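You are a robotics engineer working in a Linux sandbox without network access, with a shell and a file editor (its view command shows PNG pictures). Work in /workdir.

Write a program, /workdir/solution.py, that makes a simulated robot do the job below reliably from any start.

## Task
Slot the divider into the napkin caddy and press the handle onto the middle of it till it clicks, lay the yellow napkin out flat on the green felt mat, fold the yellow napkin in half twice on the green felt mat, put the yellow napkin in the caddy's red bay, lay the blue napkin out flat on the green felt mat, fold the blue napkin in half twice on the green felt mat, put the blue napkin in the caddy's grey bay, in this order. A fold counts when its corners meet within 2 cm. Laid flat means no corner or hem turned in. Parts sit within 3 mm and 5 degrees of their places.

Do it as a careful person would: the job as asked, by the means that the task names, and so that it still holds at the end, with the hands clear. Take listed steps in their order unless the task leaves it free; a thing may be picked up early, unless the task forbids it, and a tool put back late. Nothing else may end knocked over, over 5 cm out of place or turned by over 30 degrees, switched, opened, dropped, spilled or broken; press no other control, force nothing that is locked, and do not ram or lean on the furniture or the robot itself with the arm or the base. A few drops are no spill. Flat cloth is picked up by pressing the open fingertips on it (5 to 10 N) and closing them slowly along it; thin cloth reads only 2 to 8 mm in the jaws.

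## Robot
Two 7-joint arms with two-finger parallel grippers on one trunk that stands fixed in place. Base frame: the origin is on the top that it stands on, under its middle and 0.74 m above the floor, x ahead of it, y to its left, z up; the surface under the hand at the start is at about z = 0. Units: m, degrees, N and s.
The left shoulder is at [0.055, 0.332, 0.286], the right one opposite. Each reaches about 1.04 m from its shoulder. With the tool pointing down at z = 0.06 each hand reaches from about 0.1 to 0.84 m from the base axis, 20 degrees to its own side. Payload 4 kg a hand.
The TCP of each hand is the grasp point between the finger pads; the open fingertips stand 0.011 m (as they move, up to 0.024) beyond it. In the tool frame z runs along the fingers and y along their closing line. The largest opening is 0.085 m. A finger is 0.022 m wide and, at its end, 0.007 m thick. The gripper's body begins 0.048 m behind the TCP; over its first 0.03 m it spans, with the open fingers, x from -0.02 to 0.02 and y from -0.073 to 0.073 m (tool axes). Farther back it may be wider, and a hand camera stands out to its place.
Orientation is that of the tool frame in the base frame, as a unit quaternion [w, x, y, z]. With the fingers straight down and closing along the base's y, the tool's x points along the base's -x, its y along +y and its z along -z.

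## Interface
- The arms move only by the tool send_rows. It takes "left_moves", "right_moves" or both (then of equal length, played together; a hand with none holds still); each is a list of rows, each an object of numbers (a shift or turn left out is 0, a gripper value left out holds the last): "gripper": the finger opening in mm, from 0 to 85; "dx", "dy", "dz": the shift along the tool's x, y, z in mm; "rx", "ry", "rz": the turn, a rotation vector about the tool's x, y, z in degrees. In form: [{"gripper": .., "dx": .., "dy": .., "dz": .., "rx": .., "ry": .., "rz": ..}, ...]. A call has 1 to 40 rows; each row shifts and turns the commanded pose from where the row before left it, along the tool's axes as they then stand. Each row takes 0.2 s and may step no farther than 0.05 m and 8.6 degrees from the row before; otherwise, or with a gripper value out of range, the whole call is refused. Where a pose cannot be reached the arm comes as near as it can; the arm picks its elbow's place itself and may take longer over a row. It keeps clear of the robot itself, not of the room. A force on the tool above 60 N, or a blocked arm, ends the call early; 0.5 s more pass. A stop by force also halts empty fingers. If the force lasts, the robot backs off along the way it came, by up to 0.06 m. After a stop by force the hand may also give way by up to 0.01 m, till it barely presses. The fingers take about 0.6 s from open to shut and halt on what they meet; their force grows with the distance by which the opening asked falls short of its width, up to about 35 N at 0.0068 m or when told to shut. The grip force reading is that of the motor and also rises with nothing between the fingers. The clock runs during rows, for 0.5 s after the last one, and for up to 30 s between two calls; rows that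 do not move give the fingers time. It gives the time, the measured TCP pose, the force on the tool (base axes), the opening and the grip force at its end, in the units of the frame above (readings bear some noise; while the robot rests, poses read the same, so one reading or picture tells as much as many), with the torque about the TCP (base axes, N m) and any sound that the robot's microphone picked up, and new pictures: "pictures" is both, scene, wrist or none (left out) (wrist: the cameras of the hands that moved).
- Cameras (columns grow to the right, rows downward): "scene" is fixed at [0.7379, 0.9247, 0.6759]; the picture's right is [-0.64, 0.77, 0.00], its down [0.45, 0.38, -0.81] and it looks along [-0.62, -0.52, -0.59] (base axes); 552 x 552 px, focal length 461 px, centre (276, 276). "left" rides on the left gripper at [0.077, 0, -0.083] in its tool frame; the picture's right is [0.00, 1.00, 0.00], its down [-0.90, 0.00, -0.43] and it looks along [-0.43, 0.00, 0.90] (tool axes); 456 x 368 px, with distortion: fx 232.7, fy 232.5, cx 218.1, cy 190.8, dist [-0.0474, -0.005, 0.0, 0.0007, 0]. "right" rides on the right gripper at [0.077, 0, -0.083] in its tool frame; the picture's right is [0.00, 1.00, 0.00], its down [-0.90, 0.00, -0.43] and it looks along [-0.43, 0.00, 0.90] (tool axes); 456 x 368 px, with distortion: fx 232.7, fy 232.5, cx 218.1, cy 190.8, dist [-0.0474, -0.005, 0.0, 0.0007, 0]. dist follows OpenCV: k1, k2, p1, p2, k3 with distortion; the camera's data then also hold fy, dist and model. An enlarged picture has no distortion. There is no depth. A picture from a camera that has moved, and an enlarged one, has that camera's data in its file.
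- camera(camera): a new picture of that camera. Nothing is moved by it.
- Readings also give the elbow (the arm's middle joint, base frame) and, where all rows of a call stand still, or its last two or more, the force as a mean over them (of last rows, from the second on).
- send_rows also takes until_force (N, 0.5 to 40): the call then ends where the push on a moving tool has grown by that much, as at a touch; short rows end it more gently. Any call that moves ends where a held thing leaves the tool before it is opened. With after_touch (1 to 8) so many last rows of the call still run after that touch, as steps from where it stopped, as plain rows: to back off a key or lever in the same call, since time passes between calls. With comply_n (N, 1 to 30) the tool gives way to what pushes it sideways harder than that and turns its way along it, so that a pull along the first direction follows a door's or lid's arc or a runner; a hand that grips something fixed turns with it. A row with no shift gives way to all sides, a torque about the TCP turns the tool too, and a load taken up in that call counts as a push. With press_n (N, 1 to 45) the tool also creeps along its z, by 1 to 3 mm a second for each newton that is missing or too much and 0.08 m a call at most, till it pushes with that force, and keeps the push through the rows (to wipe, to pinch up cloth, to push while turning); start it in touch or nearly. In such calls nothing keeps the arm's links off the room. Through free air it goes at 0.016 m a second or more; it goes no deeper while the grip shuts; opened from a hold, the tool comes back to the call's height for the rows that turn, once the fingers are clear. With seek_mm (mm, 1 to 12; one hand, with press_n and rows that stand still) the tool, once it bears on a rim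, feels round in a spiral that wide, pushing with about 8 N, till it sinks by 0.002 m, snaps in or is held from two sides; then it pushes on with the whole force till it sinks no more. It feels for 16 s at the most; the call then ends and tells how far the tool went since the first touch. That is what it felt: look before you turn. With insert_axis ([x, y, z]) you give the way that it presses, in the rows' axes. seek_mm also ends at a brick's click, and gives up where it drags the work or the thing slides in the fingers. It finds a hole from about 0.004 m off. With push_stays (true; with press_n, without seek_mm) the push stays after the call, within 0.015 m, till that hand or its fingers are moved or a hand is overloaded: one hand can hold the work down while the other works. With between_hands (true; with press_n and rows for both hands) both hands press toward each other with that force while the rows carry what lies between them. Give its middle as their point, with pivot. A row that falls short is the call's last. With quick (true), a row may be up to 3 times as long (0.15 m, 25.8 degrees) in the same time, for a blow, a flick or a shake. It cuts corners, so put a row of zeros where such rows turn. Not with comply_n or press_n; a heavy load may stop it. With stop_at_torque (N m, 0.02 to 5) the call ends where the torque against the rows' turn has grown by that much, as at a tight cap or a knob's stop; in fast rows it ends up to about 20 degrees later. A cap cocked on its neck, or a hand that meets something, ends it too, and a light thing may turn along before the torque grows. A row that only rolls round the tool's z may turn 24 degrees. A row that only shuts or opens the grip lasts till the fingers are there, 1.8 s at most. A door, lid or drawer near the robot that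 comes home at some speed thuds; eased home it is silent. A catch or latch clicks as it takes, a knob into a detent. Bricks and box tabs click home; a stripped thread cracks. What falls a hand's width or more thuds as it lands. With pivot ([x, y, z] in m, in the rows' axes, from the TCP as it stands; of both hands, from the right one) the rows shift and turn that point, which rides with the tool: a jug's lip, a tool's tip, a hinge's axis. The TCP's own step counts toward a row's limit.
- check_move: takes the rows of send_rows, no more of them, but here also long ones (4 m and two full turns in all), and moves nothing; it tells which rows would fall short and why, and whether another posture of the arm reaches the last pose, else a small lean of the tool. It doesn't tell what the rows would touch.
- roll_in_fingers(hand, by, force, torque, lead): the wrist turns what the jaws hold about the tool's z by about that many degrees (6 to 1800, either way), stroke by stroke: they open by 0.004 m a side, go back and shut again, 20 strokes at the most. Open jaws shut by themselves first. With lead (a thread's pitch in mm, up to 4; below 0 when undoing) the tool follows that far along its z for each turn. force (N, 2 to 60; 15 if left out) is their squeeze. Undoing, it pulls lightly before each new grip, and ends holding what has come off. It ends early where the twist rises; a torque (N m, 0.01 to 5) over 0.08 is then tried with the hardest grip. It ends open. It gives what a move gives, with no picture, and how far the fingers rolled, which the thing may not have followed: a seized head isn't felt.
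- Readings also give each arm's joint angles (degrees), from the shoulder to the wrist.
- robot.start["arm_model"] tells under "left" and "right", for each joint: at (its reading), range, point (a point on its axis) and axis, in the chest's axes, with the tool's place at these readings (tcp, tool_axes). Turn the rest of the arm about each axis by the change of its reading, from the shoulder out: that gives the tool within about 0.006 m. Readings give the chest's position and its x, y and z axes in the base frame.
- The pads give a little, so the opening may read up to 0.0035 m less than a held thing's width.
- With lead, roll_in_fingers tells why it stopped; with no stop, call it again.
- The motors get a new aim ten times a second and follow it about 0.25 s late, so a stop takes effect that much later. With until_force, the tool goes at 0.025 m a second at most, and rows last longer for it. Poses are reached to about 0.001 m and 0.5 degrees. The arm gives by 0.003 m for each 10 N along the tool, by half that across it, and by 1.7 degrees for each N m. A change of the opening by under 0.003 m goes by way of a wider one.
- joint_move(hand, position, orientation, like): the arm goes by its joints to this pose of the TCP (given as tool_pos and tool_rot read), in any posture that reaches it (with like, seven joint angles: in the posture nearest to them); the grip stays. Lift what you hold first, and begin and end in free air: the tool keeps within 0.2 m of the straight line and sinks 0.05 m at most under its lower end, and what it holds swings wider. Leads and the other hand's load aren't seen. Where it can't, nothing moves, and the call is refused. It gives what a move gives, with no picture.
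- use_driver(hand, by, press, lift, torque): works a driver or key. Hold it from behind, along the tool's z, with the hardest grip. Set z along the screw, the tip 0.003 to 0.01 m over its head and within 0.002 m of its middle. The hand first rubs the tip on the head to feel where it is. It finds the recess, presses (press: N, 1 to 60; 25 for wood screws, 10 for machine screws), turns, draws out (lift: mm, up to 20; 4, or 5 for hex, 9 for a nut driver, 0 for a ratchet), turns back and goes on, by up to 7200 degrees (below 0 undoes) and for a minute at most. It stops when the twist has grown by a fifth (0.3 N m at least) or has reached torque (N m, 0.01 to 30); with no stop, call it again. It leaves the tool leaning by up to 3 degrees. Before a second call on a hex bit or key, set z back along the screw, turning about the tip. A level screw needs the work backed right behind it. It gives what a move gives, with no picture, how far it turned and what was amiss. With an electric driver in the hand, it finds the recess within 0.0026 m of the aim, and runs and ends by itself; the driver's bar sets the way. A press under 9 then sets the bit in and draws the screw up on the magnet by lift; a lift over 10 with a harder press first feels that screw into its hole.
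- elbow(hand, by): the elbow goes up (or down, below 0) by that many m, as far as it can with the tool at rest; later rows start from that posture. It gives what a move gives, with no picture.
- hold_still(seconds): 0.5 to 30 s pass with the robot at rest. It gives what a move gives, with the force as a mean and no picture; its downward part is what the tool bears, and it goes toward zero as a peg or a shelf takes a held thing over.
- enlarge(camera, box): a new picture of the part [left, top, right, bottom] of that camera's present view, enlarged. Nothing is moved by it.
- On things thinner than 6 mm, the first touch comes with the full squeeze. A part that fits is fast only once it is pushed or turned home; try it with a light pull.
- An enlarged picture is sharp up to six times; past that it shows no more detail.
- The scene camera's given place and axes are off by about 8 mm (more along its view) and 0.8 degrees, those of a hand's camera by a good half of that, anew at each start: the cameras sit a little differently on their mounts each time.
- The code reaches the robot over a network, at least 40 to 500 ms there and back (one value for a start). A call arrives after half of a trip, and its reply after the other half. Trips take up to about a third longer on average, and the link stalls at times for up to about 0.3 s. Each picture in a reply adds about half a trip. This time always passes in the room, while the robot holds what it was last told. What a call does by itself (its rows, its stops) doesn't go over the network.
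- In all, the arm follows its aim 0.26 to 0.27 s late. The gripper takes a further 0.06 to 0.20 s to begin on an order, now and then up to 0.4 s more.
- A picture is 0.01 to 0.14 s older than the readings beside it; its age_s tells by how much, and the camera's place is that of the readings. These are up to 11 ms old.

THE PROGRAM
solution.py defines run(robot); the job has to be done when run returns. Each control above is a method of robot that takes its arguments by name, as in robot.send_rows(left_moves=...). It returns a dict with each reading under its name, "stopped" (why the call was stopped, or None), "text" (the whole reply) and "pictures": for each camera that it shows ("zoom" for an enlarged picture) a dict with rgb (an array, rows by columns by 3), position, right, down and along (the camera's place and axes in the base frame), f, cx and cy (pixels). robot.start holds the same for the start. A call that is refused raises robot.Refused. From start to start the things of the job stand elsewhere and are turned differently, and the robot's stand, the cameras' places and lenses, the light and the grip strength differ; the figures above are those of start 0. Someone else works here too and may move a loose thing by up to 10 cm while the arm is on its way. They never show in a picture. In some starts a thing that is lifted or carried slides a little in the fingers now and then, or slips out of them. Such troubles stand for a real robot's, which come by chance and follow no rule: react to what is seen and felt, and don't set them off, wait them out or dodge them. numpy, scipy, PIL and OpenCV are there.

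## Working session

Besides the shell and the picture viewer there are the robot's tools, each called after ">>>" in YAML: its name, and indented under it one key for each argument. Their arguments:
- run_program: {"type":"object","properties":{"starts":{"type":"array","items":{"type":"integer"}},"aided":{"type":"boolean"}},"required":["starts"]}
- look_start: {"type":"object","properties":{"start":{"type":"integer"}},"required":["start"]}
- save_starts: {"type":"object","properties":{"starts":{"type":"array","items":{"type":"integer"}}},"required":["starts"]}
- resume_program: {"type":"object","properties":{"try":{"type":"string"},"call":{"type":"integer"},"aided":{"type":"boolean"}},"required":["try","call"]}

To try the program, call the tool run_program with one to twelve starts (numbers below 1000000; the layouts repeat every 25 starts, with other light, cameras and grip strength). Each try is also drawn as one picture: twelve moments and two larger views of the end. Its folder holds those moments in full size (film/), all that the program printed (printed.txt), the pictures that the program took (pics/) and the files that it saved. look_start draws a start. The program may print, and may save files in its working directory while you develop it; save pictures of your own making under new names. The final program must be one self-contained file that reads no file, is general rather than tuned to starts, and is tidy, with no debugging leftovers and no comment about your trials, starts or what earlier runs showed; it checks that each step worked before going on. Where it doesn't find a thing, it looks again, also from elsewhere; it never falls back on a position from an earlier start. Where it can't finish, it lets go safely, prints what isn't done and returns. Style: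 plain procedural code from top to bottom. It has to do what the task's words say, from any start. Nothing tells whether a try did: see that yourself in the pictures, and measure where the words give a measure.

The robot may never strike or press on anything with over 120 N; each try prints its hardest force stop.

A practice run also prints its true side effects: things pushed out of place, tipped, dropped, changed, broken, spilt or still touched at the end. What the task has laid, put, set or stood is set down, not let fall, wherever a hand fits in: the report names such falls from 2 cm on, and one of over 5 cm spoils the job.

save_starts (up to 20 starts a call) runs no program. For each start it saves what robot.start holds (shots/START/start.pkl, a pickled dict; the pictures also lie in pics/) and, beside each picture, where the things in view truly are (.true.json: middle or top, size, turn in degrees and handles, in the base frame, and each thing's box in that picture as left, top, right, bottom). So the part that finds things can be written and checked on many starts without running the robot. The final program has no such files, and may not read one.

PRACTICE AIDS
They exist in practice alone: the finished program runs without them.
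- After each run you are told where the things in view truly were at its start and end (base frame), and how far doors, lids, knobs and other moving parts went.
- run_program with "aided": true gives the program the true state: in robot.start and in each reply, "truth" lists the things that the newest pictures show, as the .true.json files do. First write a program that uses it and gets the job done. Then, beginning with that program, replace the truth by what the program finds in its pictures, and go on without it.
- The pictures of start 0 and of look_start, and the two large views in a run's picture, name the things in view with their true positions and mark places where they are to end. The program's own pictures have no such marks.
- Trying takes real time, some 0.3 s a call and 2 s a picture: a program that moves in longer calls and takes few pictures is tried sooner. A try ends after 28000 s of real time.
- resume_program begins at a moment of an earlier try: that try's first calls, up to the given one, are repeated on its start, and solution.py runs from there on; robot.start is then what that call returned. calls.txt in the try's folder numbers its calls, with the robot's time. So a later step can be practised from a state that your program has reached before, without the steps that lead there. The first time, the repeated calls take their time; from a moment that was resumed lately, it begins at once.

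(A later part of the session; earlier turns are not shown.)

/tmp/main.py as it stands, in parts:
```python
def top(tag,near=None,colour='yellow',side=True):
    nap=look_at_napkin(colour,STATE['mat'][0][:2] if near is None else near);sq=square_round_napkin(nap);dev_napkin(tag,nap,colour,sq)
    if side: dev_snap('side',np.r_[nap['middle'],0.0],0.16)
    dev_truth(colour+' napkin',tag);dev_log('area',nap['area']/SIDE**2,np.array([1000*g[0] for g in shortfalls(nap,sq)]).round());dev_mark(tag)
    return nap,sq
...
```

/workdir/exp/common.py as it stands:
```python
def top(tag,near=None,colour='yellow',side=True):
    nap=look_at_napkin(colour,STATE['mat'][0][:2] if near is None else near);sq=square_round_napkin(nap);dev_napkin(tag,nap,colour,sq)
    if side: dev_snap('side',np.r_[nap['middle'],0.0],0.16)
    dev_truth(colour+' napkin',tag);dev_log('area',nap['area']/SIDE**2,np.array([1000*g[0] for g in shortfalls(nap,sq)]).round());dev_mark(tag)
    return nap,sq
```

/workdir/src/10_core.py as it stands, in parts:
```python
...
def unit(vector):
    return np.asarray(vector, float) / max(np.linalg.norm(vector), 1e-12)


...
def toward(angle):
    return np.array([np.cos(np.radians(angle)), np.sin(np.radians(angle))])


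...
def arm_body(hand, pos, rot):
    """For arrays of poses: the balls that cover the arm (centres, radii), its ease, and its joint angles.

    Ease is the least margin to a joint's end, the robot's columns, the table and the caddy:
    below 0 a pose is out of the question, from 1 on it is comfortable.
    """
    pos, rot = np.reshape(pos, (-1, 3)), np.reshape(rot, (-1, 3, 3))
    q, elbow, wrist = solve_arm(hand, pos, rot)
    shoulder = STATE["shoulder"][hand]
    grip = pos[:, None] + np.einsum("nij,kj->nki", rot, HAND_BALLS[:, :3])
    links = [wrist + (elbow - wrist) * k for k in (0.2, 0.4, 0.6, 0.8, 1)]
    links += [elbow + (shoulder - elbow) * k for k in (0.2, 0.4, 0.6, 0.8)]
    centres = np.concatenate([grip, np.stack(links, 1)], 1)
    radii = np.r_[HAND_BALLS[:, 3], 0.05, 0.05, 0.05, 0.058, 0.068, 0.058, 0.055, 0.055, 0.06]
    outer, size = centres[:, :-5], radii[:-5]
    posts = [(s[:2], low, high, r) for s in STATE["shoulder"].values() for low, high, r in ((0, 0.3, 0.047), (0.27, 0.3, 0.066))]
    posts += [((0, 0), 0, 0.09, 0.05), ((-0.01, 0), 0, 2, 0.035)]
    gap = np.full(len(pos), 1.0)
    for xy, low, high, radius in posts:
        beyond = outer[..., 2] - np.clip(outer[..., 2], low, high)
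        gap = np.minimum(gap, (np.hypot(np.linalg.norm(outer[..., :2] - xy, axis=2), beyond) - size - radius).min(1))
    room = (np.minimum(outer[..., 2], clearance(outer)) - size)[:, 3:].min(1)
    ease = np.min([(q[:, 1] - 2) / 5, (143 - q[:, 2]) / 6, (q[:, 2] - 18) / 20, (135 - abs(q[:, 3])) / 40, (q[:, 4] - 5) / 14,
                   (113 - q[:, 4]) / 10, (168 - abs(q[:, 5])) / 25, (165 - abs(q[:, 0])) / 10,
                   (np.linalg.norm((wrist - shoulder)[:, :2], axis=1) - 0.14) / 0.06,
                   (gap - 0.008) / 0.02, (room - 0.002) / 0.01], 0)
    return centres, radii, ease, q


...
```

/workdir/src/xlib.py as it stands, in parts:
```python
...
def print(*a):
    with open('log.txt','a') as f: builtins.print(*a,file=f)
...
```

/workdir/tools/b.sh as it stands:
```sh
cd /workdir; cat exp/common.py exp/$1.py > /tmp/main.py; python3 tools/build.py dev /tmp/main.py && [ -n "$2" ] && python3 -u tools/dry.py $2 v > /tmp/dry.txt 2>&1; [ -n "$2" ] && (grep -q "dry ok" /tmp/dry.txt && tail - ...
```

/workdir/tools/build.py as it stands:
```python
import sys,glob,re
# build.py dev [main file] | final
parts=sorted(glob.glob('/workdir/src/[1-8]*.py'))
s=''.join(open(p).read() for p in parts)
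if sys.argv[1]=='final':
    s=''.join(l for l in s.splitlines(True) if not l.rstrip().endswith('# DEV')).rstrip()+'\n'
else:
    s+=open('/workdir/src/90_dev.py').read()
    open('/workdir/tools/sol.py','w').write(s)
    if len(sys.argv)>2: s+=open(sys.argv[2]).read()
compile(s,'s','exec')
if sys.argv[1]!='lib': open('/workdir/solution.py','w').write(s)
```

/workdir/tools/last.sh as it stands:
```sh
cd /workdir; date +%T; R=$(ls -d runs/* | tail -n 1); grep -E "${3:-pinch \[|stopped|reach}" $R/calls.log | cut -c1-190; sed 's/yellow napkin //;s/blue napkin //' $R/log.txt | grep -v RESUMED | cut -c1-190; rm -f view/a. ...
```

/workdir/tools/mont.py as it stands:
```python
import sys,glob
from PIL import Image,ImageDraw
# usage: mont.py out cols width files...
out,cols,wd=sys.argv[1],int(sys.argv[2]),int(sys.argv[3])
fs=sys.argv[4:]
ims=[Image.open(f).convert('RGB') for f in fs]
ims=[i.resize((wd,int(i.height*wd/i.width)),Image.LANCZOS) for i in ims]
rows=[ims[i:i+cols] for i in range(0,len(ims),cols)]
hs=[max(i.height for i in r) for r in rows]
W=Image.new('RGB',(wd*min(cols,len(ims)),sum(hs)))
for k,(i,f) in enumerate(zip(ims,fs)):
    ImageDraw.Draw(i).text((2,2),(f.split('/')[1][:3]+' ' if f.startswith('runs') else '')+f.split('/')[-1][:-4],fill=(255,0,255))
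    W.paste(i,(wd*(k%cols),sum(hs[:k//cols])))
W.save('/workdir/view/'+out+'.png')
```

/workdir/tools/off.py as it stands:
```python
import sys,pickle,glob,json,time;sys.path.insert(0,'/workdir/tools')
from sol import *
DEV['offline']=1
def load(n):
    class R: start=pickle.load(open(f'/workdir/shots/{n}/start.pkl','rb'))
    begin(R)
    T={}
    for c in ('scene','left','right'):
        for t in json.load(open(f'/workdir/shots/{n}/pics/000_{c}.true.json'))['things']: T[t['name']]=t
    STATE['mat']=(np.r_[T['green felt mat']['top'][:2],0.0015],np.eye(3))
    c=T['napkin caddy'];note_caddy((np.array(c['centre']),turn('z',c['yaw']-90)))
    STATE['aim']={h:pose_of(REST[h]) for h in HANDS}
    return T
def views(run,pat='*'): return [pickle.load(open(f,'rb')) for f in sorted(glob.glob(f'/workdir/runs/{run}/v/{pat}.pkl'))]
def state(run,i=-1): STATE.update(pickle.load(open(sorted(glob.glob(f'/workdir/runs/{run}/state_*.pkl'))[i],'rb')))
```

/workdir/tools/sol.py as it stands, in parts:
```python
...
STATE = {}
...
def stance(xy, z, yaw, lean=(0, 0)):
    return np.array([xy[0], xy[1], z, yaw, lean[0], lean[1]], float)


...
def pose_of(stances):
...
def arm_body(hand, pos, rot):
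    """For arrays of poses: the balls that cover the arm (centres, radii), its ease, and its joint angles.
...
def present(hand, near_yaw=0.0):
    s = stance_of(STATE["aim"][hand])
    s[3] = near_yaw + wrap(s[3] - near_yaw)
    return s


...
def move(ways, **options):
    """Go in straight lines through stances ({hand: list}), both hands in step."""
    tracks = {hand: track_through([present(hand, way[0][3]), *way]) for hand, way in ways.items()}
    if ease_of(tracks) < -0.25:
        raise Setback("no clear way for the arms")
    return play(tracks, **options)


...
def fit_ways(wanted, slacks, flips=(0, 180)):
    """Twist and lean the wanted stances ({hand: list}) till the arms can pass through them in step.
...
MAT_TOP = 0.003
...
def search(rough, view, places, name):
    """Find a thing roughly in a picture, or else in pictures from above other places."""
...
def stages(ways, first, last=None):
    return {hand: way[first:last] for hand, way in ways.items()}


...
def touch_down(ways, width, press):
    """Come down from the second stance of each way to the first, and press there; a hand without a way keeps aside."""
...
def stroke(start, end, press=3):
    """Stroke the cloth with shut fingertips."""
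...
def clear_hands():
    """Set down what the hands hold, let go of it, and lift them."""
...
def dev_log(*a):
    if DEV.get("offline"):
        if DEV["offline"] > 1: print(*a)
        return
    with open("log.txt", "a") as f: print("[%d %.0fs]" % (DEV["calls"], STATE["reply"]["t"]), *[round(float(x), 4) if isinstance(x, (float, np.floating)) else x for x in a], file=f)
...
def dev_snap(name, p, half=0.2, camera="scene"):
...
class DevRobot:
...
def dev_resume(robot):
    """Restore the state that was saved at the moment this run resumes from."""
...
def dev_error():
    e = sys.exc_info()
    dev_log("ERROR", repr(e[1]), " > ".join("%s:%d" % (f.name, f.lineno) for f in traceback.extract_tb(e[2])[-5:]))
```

```bash
cd /workdir && python3 - <<'E'
import sys,re;sys.path.insert(0,'tools')
from off import *
load(0);STATE['obstacles']=[]
D=pickle.load(open('runs/037_start0/probe.pkl','rb'))+pickle.load(open('runs/037_start1/probe.pkl','rb'))
print(D[0][2][:600]);print(D[70][2][:600])
col=STATE['shoulder']['left'][:2]
from collections import Counter
R=[];why=Counter()
for hand,S,text,w,j in D:
    m=re.search(r"row (\d+): ([^;]*);",text)
    if not m: why[hand,'none']+=1;continue
    why[hand,m[2][:30]]+=1
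    if 'body' not in m[2]: continue
    i=int(m[1])-1
    c,r,e,q=arm_body(hand,*pose_of(S[i]));c=c[0]
    g=np.hypot(np.linalg.norm(c[:,:2]-col,axis=1),c[:,2]-np.clip(c[:,2],0,0.3))-r
    g=g[:-5];gp=(np.linalg.norm(c[:,:2]-(-0.01,0),axis=1)-r-0.035)
    R.append((hand,i,int(g.argmin()),round(1e3*(g.min()-0.047)),round(1e3*c[g.argmin(),2]),round(1e3*gp.min()),round(float(e[0]),1),round(w*1e3)))
print(why)
for r in sorted(R,key=lambda r:(r[0],r[2],r[3])): print(r[0][0],*r[1:],end=' | ')
E
```

```text
right hand would fall short: row 34, 35, 36, 37, 38, 39 (row 34: the arm would meet the robot's body; short by 0.005 m and 0.0 degrees; no clear posture reaches the last pose from here)
left hand would fall short: row 35, 36, 37, 38, 39 (row 35: the arm would meet the robot's body; short by 0.004 m and 0.0 degrees; no clear posture reaches the last pose from here)
Counter({('right', "the arm would meet the robot's"): 95, ('left', "the arm would meet the robot's"): 71, ('left', 'joint 4 at its end (1 is at th'): 30, ('right', 'joint 4 at its end (1 is at th'): 12, ('left', 'joint 4, 7 at its end (1 is at'): 9, ('right', 'the arm would meet the other a'): 3, ('left', 'the arm would meet the other a'): 2, ('right', 'the arm is stretched'): 1, ('right', 'joint 4, 6 at its end (1 is at'): 1})
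l 37 0 -9 20 297 -0.8 0 | l 37 0 -8 20 293 -0.8 0 | l 37 0 -6 32 299 -0.7 0 | l 36 0 -2 72 284 -0.5 0 | l 36 0 -2 69 260 -0.5 49 | l 35 0 2 62 286 -0.3 0 | l 35 0 2 46 298 -0.3 0 | l 35 0 2 48 293 -0.3 0 | l 35 0 2 36 274 -0.3 0 | l 35 0 2 31 229 -0.3 49 | l 35 0 2 67 282 -0.3 49 | l 35 0 3 54 248 -0.3 0 | l 35 0 3 25 266 -0.3 49 | l 35 0 4 59 297 -0.2 0 | l 35 0 4 37 286 -0.2 0 | l 35 0 4 56 297 -0.2 0 | l 35 0 4 58 298 -0.2 49 | l 34 0 6 60 285 -0.5 0 | l 34 0 7 65 292 -0.1 0 | l 34 0 8 63 256 -0.0 0 | l 34 0 8 49 262 -0.0 0 | l 34 0 9 20 273 0.0 49 | l 33 0 14 46 299 0.3 49 | l 32 0 19 49 275 0.6 49 | l 35 1 -4 71 276 -0.6 0 | l 35 1 0 92 271 -0.4 0 | l 34 1 4 74 281 -0.2 0 | l 32 1 12 96 278 -0.5 49 | l 31 1 15 85 271 -0.1 49 | l 31 1 15 74 255 0.4 49 | l 31 1 15 75 286 0.4 49 | l 31 1 15 98 278 0.4 49 | l 32 1 16 78 290 0.4 49 | l 31 1 16 101 274 0.3 49 | l 32 1 17 77 277 0.4 49 | l 31 1 18 60 293 0.2 49 | l 35 2 -2 66 265 -0.5 0 | l 35 2 2 85 273 -0.3 0 | l 35 2 2 81 287 -0.3 0 | l 32 2 9 52 296 -0.2 49 | l 32 2 13 97 290 0.2 49 | l 31 2 14 63 298 0.3 49 | l 31 2 14 78 265 0.1 49 | l 31 2 15 66 282 -0.1 49 | l 32 2 15 89 262 0.4 49 | l 32 2 16 96 263 0.3 49 | l 31 2 16 93 281 0.4 49 | l 32 2 16 47 284 0.4 49 | l 32 2 17 82 297 0.5 49 | l 31 2 18 51 274 0.5 49 | l 31 2 19 94 292 0.5 49 | l 35 3 -8 142 285 -0.8 0 | l 34 3 -2 123 288 -0.5 0 | l 31 3 9 125 220 -0.1 49 | l 31 3 10 103 296 -0.2 49 | l 31 3 12 124 257 0.1 49 | l 31 3 12 103 297 0.1 49 | l 31 4 10 95 285 -0.0 49 | l 31 4 12 108 277 -0.3 49 | l 31 4 13 150 281 -0.2 49 | l 31 4 13 127 282 0.2 49 | l 31 4 13 124 288 0.1 49 | l 32 7 -12 174 283 -1.0 49 | l 33 7 -8 189 281 -0.8 0 | l 33 7 -7 185 284 -0.7 49 | l 35 7 -5 170 295 -0.6 0 | l 30 7 -4 193 265 -0.6 49 | l 33 7 -3 197 281 -0.5 49 | l 36 7 -3 169 299 -0.6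 49 | l 35 7 0 182 286 -0.4 0 | l 34 7 4 140 298 -0.5 49 | r 37 0 -11 19 -60 -3.1 48 | r 37 0 -10 30 32 -0.9 0 | r 37 0 -9 22 75 -0.9 49 | r 36 0 -6 25 61 -0.7 0 | r 35 0 -1 65 -29 -1.8 0 | r 35 0 3 40 91 -0.3 0 | r 35 0 3 41 108 -0.2 0 | r 33 0 12 60 111 0.2 48 | r 33 0 12 50 10 -0.6 48 | r 32 0 15 66 89 0.3 48 | r 7 0 142 23 -48 -2.4 0 | r 36 1 -12 47 41 -1.0 0 | r 35 1 -9 59 11 -0.9 0 | r 35 1 -7 87 75 -0.7 0 | r 34 1 -4 82 66 -0.6 0 | r 36 1 -4 66 39 -0.6 0 | r 35 1 -3 100 65 -0.5 0 | r 35 1 -3 97 100 -0.6 0 | r 34 1 6 86 102 -0.1 0 | r 6 1 123 90 -84 -4.6 0 | r 6 1 123 75 -62 -3.5 0 | r 34 2 -9 49 5 -0.8 0 | r 32 2 5 80 -27 -1.7 49 | r 33 2 8 69 40 0.0 48 | r 33 2 10 55 38 0.1 48 | r 31 2 14 80 100 0.3 49 | r 10 2 117 71 -53 -3.1 0 | r 7 2 138 55 -41 -2.6 0 | r 28 3 -11 109 -30 -1.4 0 | r 27 3 -9 133 -11 -0.9 0 | r 30 3 -9 129 2 -0.8 0 | r 31 3 -9 104 1 -0.9 0 | r 34 3 -9 135 70 -0.9 0 | r 30 3 -8 107 15 -0.8 0 | r 29 3 -7 137 26 -0.7 0 | r 30 3 -6 129 48 -0.7 0 | r 26 3 -5 104 9 -0.6 0 | r 32 3 -5 110 76 -0.7 0 | r 30 3 -5 137 -61 -3.4 48 | r 29 3 -2 106 5 -0.5 48 | r 28 3 -1 141 4 -0.9 0 | r 26 3 0 105 14 -0.4 0 | r 9 3 83 90 9 0.4 0 | r 5 3 89 122 -58 -3.3 48 | r 5 3 99 134 -73 -4.1 0 | r 28 4 -8 112 -52 -3.0 48 | r 31 4 -5 95 34 -0.6 48 | r 27 4 -3 111 22 -0.6 49 | r 29 4 -3 132 -26 -1.7 48 | r 33 4 -2 93 19 -0.5 49 | r 29 4 -2 130 26 -0.5 49 | r 31 4 -2 132 -9 -0.9 49 | r 28 4 -2 123 57 -0.5 48 | r 28 4 1 107 53 -0.4 48 | r 26 4 2 105 53 -0.3 48 | r 26 4 2 100 53 -0.3 48 | r 31 4 3 114 47 -0.2 49 | r 24 4 4 93 30 -0.2 49 | r 30 4 4 97 54 -0.2 48 | r 24 4 5 122 32 -0.2 49 | r 32 4 7 147 71 -0.0 48 | r 30 4 8 111 77 0.0 48 | r 31 4 8 146 93 -0.0 48 | r 6 4 99 112 -37 -2.3 48 | r 33 6 -5 141 5 -0.7 0 | r 31 6 -4 137 45 -0.6 0 | r 32 6 -4 164 55 -0.6 0 | r 32 6 -3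 175 28 -0.6 48 | r 27 6 -2 129 6 -0.5 0 | r 33 6 -2 149 41 -0.5 0 | r 31 6 -1 165 8 -0.4 0 | r 28 6 -1 160 16 -0.5 48 | r 30 6 0 139 -14 -0.5 0 | r 26 6 0 172 27 -0.4 0 | r 34 6 1 158 41 -0.3 0 | r 32 6 2 156 57 -0.3 0 | r 30 6 6 171 51 -0.1 48 | r 30 7 -13 154 69 -1.1 0 | r 26 7 -12 144 -9 -1.0 48 | r 28 7 -12 191 22 -1.0 48 | r 35 7 -11 178 23 -0.9 48 | r 25 7 -11 174 -81 -4.4 49 | r 30 7 -10 174 79 -0.9 48 | r 28 7 -9 135 68 -0.8 48 | r 19 7 -9 168 -22 -1.5 48 | r 18 7 -7 169 39 -0.7 48 | r 27 7 -6 148 56 -0.7 48 | r 34 7 -6 188 96 -0.7 48 | r 32 7 -5 184 21 -0.8 48 | r 22 7 0 179 57 -0.4 48 | r 21 7 0 163 59 -0.4 0 | r 22 8 -9 188 -49 -2.5 48 | r 23 8 -9 190 37 -0.9 0 | r 25 9 -7 191 28 -0.8 49 | r 23 9 -4 199 -44 -2.4 48 | 
```

```bash
cd /workdir && python3 - <<'E'
p='src/10_core.py';s=open(p).read()
s=s.replace('''    gap = np.full(len(pos), 1.0)
''','''    gap, wide = np.full(len(pos), 1.0), size + 0.008 * (np.arange(len(size)) < 5)
''').replace("beyond) - size - radius).min(1))","beyond) - wide - radius).min(1))").replace("(gap - 0.008) / 0.02, (room","(gap - 0.014) / 0.016, (room")
open(p,'w').write(s)
E
cat > exp/i1.py <<'E'
def run(robot):
    robot=DevRobot(robot);dev_resume(robot)
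    nap,sq=top('t')
    for a,d in ((-45,0.03),(45,0.03),(135,0.03),(-135,0.03)):
        try:
            c=sq[np.argmax((sq-sq.mean(0))@toward(a))];o=unit(c-sq.mean(0))
            hem=nap['outline'][np.linalg.norm(nap['outline']-c,axis=1).argmin()]
            stroke(hem-0.02*o,hem+(d-0.02)*o)
            nap,sq=top('t')
        except Exception: dev_error();clear_hands()
E
bash tools/b.sh i1
```

```text
(no output)
```

>>> resume_program:
  try: "035_start205"
  call: 82
  aided: true

```text
start 205: the program ran to its end; ended at 271 s after 34 calls; force stops 0; side effects: none; picture: runs/038_start205/film.png
truly, at the start (base frame, m): napkin caddy middle [0.213, 0.721, 0.02], turned 91.0 degrees; caddy divider middle [0.128, 0.719, 0.044], turned 91.0 degrees; caddy handle middle [0.303, 0.722, 0.017], turned 101.0 degrees; yellow napkin middle [0.325, 0.15, 0.016], its own corners [[0.305, 0.053, 0.001], [0.35, 0.122, 0.001], [0.27, 0.259, 0.005], [0.267, 0.125, 0.001]], 30% lying open; green felt mat top [0.2, 0.425, 0.003], turned 90.0 degrees; caddy's red bay top [0.304, 0.722, 0.006], turned 91.0 degrees; blue napkin middle [0.069, 0.118, 0.018], its own corners [[0.088, 0.096, 0.01], [-0.014, 0.076, 0.029], [-0.027, 0.206, 0.001], [0.171, 0.178, 0.001]], 37% lying open; caddy's grey bay top [0.122, 0.719, 0.006], turned 91.0 degrees; teal sock middle [0.22, -0.06, 0.004], its own corners (two of the hem, then the upper outer ends) [[0.363, -0.092, 0.005], [0.226, 0.006, 0.005], [0.069, -0.072, 0.006], [0.097, -0.122, 0.007]], the middle of its top edge [0.249, -0.064, 0.001], 100% lying open; teal sock middle [0.22, -0.165, 0.004], its own corners (two of the hem, then the upper outer ends) [[0.363, -0.197, 0.005], [0.226, -0.099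, 0.005], [0.069, -0.177, 0.006], [0.097, -0.227, 0.007]], the middle of its top edge [0.249, -0.169, 0.001], 100% lying open
truly, at the end (base frame, m): napkin caddy middle [0.213, 0.721, 0.02], turned 91.0 degrees; caddy divider middle [0.128, 0.719, 0.044], turned 91.0 degrees; caddy handle middle [0.303, 0.722, 0.017], turned 101.0 degrees; yellow napkin middle [0.232, 0.413, 0.006], its own corners [[0.089, 0.548, 0.004], [0.104, 0.303, 0.016], [0.364, 0.27, 0.004], [0.348, 0.523, 0.004]], 88% lying open; green felt mat top [0.2, 0.425, 0.003], turned 90.0 degrees; caddy's red bay top [0.304, 0.722, 0.006], turned 91.0 degrees; blue napkin middle [0.069, 0.118, 0.018], its own corners [[0.088, 0.096, 0.01], [-0.014, 0.076, 0.029], [-0.027, 0.206, 0.001], [0.171, 0.178, 0.001]], 37% lying open; caddy's grey bay top [0.122, 0.719, 0.006], turned 91.0 degrees; teal sock middle [0.22, -0.06, 0.004], its own corners (two of the hem, then the upper outer ends) [[0.363, -0.092, 0.005], [0.226, 0.006, 0.005], [0.069, -0.072, 0.006], [0.097, -0.122, 0.007]], the middle of its top edge [0.249, -0.064, 0.001], 100% lying open; teal sock middle [0.22, -0.165, 0.004], its own corners (two of the hem, then the upper outer ends) [[0.363, -0.197, 0.005], [0.226, -0.099, 0.005], [0.069, -0.177, 0.006], [0.097, -0.227, 0.007]], the middle of its top edge [0.249, -0.169, 0.001], 100% lying open
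```

```bash
cd /workdir && bash tools/last.sh 4 400 "stroke>move|stopped|reach"
```

```text
17:45:19
90 222.8 stroke>move [6] {'press_n': 3} R 351.7,259.7,28.2 w0.0 F-1.8,0.9,1.8 j66/35  
91 224.7 stroke>move [6]  R 352.5,258.7,94.8 w0.0 F-0.1,0.4,0.3 j61/36  
101 245.3 stroke>move [6] {'press_n': 3} L 361.0,503.0,28.1 w0.1 F-1.6,-1.2,3.5 j34/4  
102 247.1 stroke>move [6]  L 359.9,503.6,94.3 w0.1 F-0.2,0.7,0.0 j24/6  
110 262.7 stroke>move [6] {'press_n': 3} L 113.4,538.3,28.5 w0.0 F3.1,-2.3,6.5 j32/2  
111 264.6 stroke>move [6]  L 108.2,542.1,92.9 w0.0 F0.2,-0.8,0.1 j18/11  
[86 211s] TRUTH t [[0.113, 0.535, 0.005], [0.115, 0.296, 0.025], [0.343, 0.26, 0.004], [0.332, 0.51, 0.004]] 0.73 0.035 [0.233, 0.398, 0.009]
[86 211s] area 0.7437 [33.  2. 10. 21.  6. 14. 23.  0. 31. 19. 23. 36. 55. 10. 21. 35.]
[86 211s] MARK t real 6
[97 234s] TRUTH t [[0.116, 0.535, 0.005], [0.114, 0.296, 0.024], [0.363, 0.242, 0.004], [0.335, 0.5, 0.004]] 0.76 0.027 [0.236, 0.392, 0.008]
[97 234s] area 0.772 [ 0. 11. 21. 15. 29. 31. 32.  9. 12.  9. 20. 28. 41.  3. 10. 17.]
[97 234s] MARK t real 44
[106 251s] TRUTH t [[0.109, 0.534, 0.004], [0.114, 0.295, 0.024], [0.372, 0.257, 0.004], [0.356, 0.518, 0.004]] 0.85 0.024 [0.243, 0.401, 0.007]
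[106 251s] area 0.8789 [ 3. 14. 22. 18. 22. 22. 19.  6.  6.  1.  3.  5. 19.  1.  3.  5.]
[106 251s] MARK t real 72
[115 268s] TRUTH t [[0.089, 0.548, 0.004], [0.104, 0.303, 0.016], [0.364, 0.27, 0.004], [0.348, 0.523, 0.004]] 0.88 0.024 [0.232, 0.413, 0.006]
[115 268s] area 0.9006 [ 0. 14. 24. 30. 22. 11.  7.  1.  1.  1.  2.  2. 22.  5.  4.  1.]
[115 268s] MARK t real 101
[115 268s] ERROR Setback('that part of the napkin is out of reach') run:1467 > stroke:1305
```

View /workdir/view/a.png

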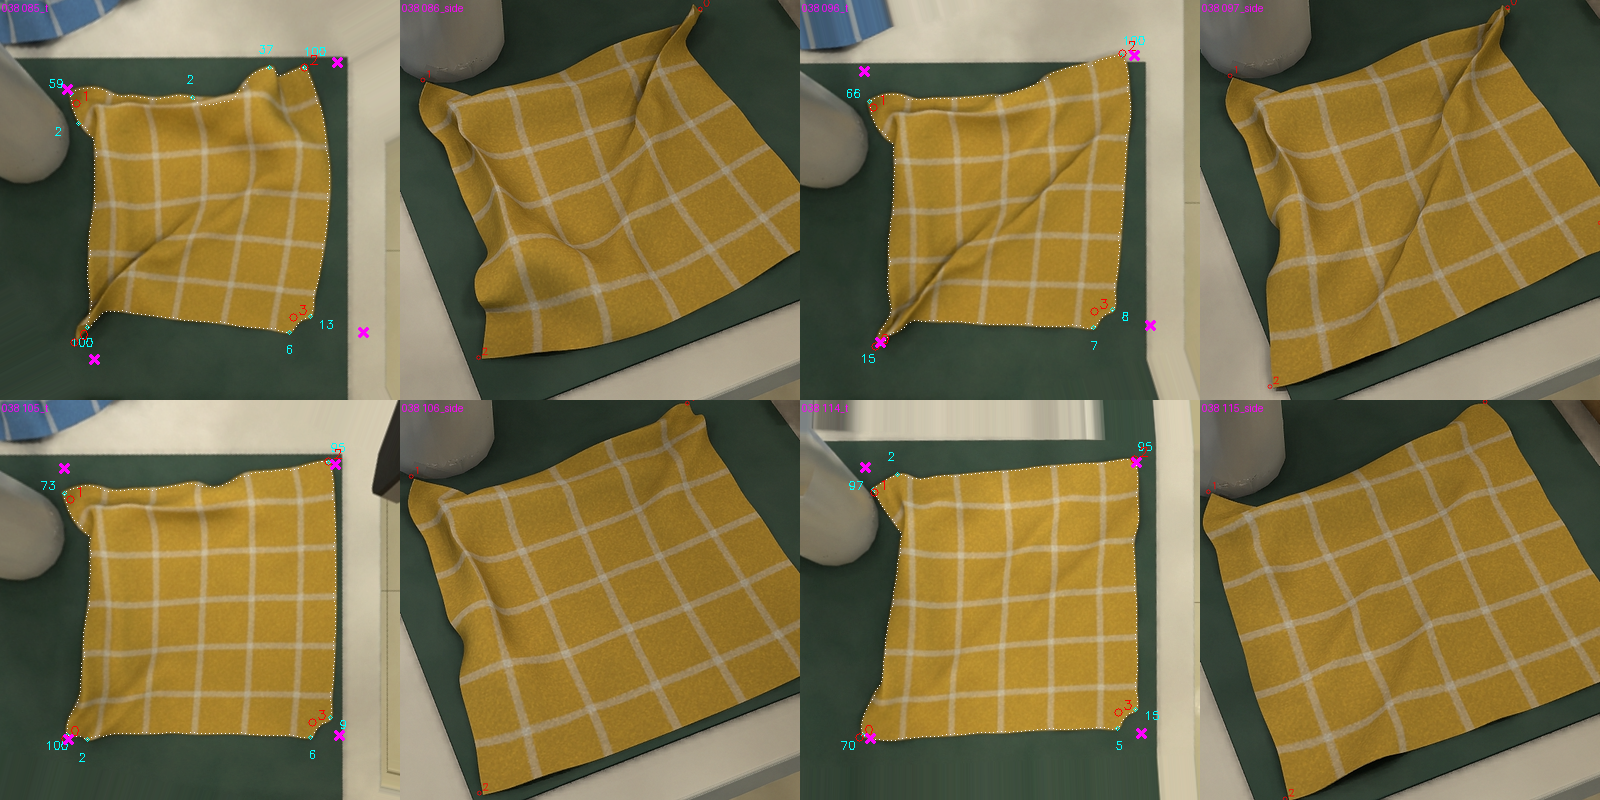

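```bash
cd /workdir && cat >> exp/common.py <<'E'
def slide(paths,press=3,step=0.007):
    best=np.inf,None
    for yaw in (0,90):
        wanted={h:[stance(p,z,yaw) for p,z in ((a,MAT_TOP),(a,0.06),(b,MAT_TOP),(b,0.06))] for h,(a,b) in paths.items()}
        best=min(best,fit_ways(wanted,[(40,20,15)]*4),key=lambda p:p[0])
    cost,ways=best;dev_log('slide',cost,ways and [w[2] for w in ways.values()])
    touch_down(ways,0,press)
    move({hand: [present(hand, way[0][3]) + way[2] - way[0]] for hand, way in ways.items()}, step=step, press_n=press, settle=0)
    dev_snap('slid',np.r_[STATE['mat'][0][:2]+[0.04,0],0],0.19)
    move(stages(ways, 3), step=0.02, settle=0)
def tipat(nap,sq,a,inset=0.02):
    c=sq[np.argmax((sq-sq.mean(0))@toward(a))];o=unit(c-sq.mean(0))
    return nap['outline'][np.linalg.norm(nap['outline']-c,axis=1).argmin()]-inset*o
E
cat > exp/i1.py <<'E'
def run(robot):
    robot=DevRobot(robot);dev_resume(robot)
    nap,sq=top('t',side=False)
    try:
        l,r=tipat(nap,sq,45),tipat(nap,sq,-45)
        slide({'left':(l,np.r_[0.395,l[1]+0.02]),'right':(r,np.r_[0.405,r[1]-0.0])})
        nap,sq=top('t',(0.28,0.4))
        l,r=tipat(nap,sq,135),tipat(nap,sq,-135)
        slide({'left':(l,np.r_[0.12,l[1]-0.03]),'right':(r,np.r_[0.128,r[1]-0.04])})
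        nap,sq=top('t',(0.25,0.4))
    except Exception: dev_error();clear_hands()
E
bash tools/b.sh i1
```

```text
(no output)
```

>>> resume_program:
  try: "035_start205"
  call: 82
  aided: true

```text
start 205: the program ran to its end; ended at 250 s after 23 calls; force stops 0; side effects: none; picture: runs/039_start205/film.png
truly, at the start (base frame, m): napkin caddy middle [0.213, 0.721, 0.02], turned 91.0 degrees; caddy divider middle [0.128, 0.719, 0.044], turned 91.0 degrees; caddy handle middle [0.303, 0.722, 0.017], turned 101.0 degrees; yellow napkin middle [0.325, 0.15, 0.016], its own corners [[0.305, 0.053, 0.001], [0.35, 0.122, 0.001], [0.27, 0.259, 0.005], [0.267, 0.125, 0.001]], 30% lying open; green felt mat top [0.2, 0.425, 0.003], turned 90.0 degrees; caddy's red bay top [0.304, 0.722, 0.006], turned 91.0 degrees; blue napkin middle [0.069, 0.118, 0.018], its own corners [[0.088, 0.096, 0.01], [-0.014, 0.076, 0.029], [-0.027, 0.206, 0.001], [0.171, 0.178, 0.001]], 37% lying open; caddy's grey bay top [0.122, 0.719, 0.006], turned 91.0 degrees; teal sock middle [0.22, -0.06, 0.004], its own corners (two of the hem, then the upper outer ends) [[0.363, -0.092, 0.005], [0.226, 0.006, 0.005], [0.069, -0.072, 0.006], [0.097, -0.122, 0.007]], the middle of its top edge [0.249, -0.064, 0.001], 100% lying open; teal sock middle [0.22, -0.165, 0.004], its own corners (two of the hem, then the upper outer ends) [[0.363, -0.197, 0.005], [0.226, -0.099, 0.005], [0.069, -0.177, 0.006], [0.097, -0.227, 0.007]], the middle of its top edge [0.249, -0.169, 0.001], 100% lying open
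truly, at the end (base frame, m): napkin caddy middle [0.213, 0.721, 0.02], turned 91.0 degrees; caddy divider middle [0.128, 0.719, 0.044], turned 91.0 degrees; caddy handle middle [0.303, 0.722, 0.017], turned 101.0 degrees; yellow napkin middle [0.247, 0.377, 0.004], its own corners [[0.101, 0.507, 0.004], [0.116, 0.237, 0.012], [0.388, 0.244, 0.004], [0.375, 0.518, 0.004]], 99% lying open; green felt mat top [0.2, 0.425, 0.003], turned 90.0 degrees; caddy's red bay top [0.304, 0.722, 0.006], turned 91.0 degrees; blue napkin middle [0.069, 0.118, 0.018], its own corners [[0.088, 0.096, 0.01], [-0.014, 0.076, 0.029], [-0.027, 0.206, 0.001], [0.171, 0.178, 0.001]], 37% lying open; teal sock middle [0.22, -0.06, 0.004], its own corners (two of the hem, then the upper outer ends) [[0.363, -0.092, 0.005], [0.226, 0.006, 0.005], [0.069, -0.072, 0.006], [0.097, -0.122, 0.007]], the middle of its top edge [0.249, -0.064, 0.001], 100% lying open; teal sock middle [0.22, -0.165, 0.004], its own corners (two of the hem, then the upper outer ends) [[0.363, -0.197, 0.005], [0.226, -0.099, 0.005], [0.069, -0.177, 0.006], [0.097, -0.227, 0.007]], the middle of its top edge [0.249, -0.169, 0.001], 100% lying open
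```

```bash
cd /workdir && bash tools/last.sh 4 400 "slide>move|stopped|reach"
```

```text
17:47:48
89 224.3 slide>move [12] {'press_n': 3} L 395.5,513.9,27.8 w0.1 F-1.3,-1.3,2.7 j37/-8 R 401.3,283.2,27.3 w0.0 F-0.1,-0.1,0.4 j68/-5  
91 226.3 slide>move [6]  L 395.8,512.2,83.6 w0.1 F-0.2,0.0,-0.5 j30/-11 R 401.7,283.0,84.4 w0.0 F-0.5,0.1,0.8 j63/-6  
99 242.2 slide>move [10] {'press_n': 3} L 119.4,494.9,29.7 w0.0 F-0.1,0.1,0.4 j33/2 R 126.6,245.2,29.6 w0.2 F0.5,1.2,2.6 j51/11  
101 244.2 slide>move [6]  L 126.8,496.0,85.0 w0.0 F0.0,-0.1,-0.6 j22/-1 R 135.5,245.5,83.9 w0.2 F-0.1,0.0,-0.4 j46/13  
[85 211s] TRUTH t [[0.113, 0.535, 0.005], [0.115, 0.296, 0.025], [0.343, 0.26, 0.004], [0.332, 0.51, 0.004]] 0.73 0.035 [0.233, 0.398, 0.009]
[85 211s] area 0.7435 [31.  3. 10. 21.  6. 14. 24.  0. 31. 19. 22. 35. 55. 10. 21. 35.]
[85 211s] MARK t real 6
[85 211s] slide 0.5125 [array([0.395 , 0.5136, 0.003 , 0.    , 0.    , 0.    ]), array([  0.405 ,   0.2837,   0.003 , 180.    ,   8.    ,  -0.    ])]
[95 232s] TRUTH t [[0.135, 0.536, 0.008], [0.151, 0.276, 0.014], [0.418, 0.27, 0.001], [0.391, 0.529, 0.001]] 0.95 0.017 [0.279, 0.406, 0.005]
[95 232s] area 0.9647 [17.  0.  2.  2.  0.  1.  6.  9. 10.  9.  5.  0.  2.  1.  2.  3.]
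[95 232s] MARK t real 48
[95 232s] slide 9.1193 [array([  0.12  ,   0.4919,   0.003 ,   0.    , -16.    , -10.    ]), array([  0.128 ,   0.2486,   0.003 ,   0.    , -16.    ,  10.    ])]
[105 249s] TRUTH t [[0.101, 0.507, 0.004], [0.116, 0.237, 0.012], [0.388, 0.244, 0.004], [0.375, 0.518, 0.004]] 0.99 0.012 [0.247, 0.377, 0.004]
[105 249s] area 0.9998 [4. 0. 2. 0. 2. 0. 5. 2. 0. 1. 3. 0. 1. 0. 1. 0.]
[105 249s] MARK t real 84
```

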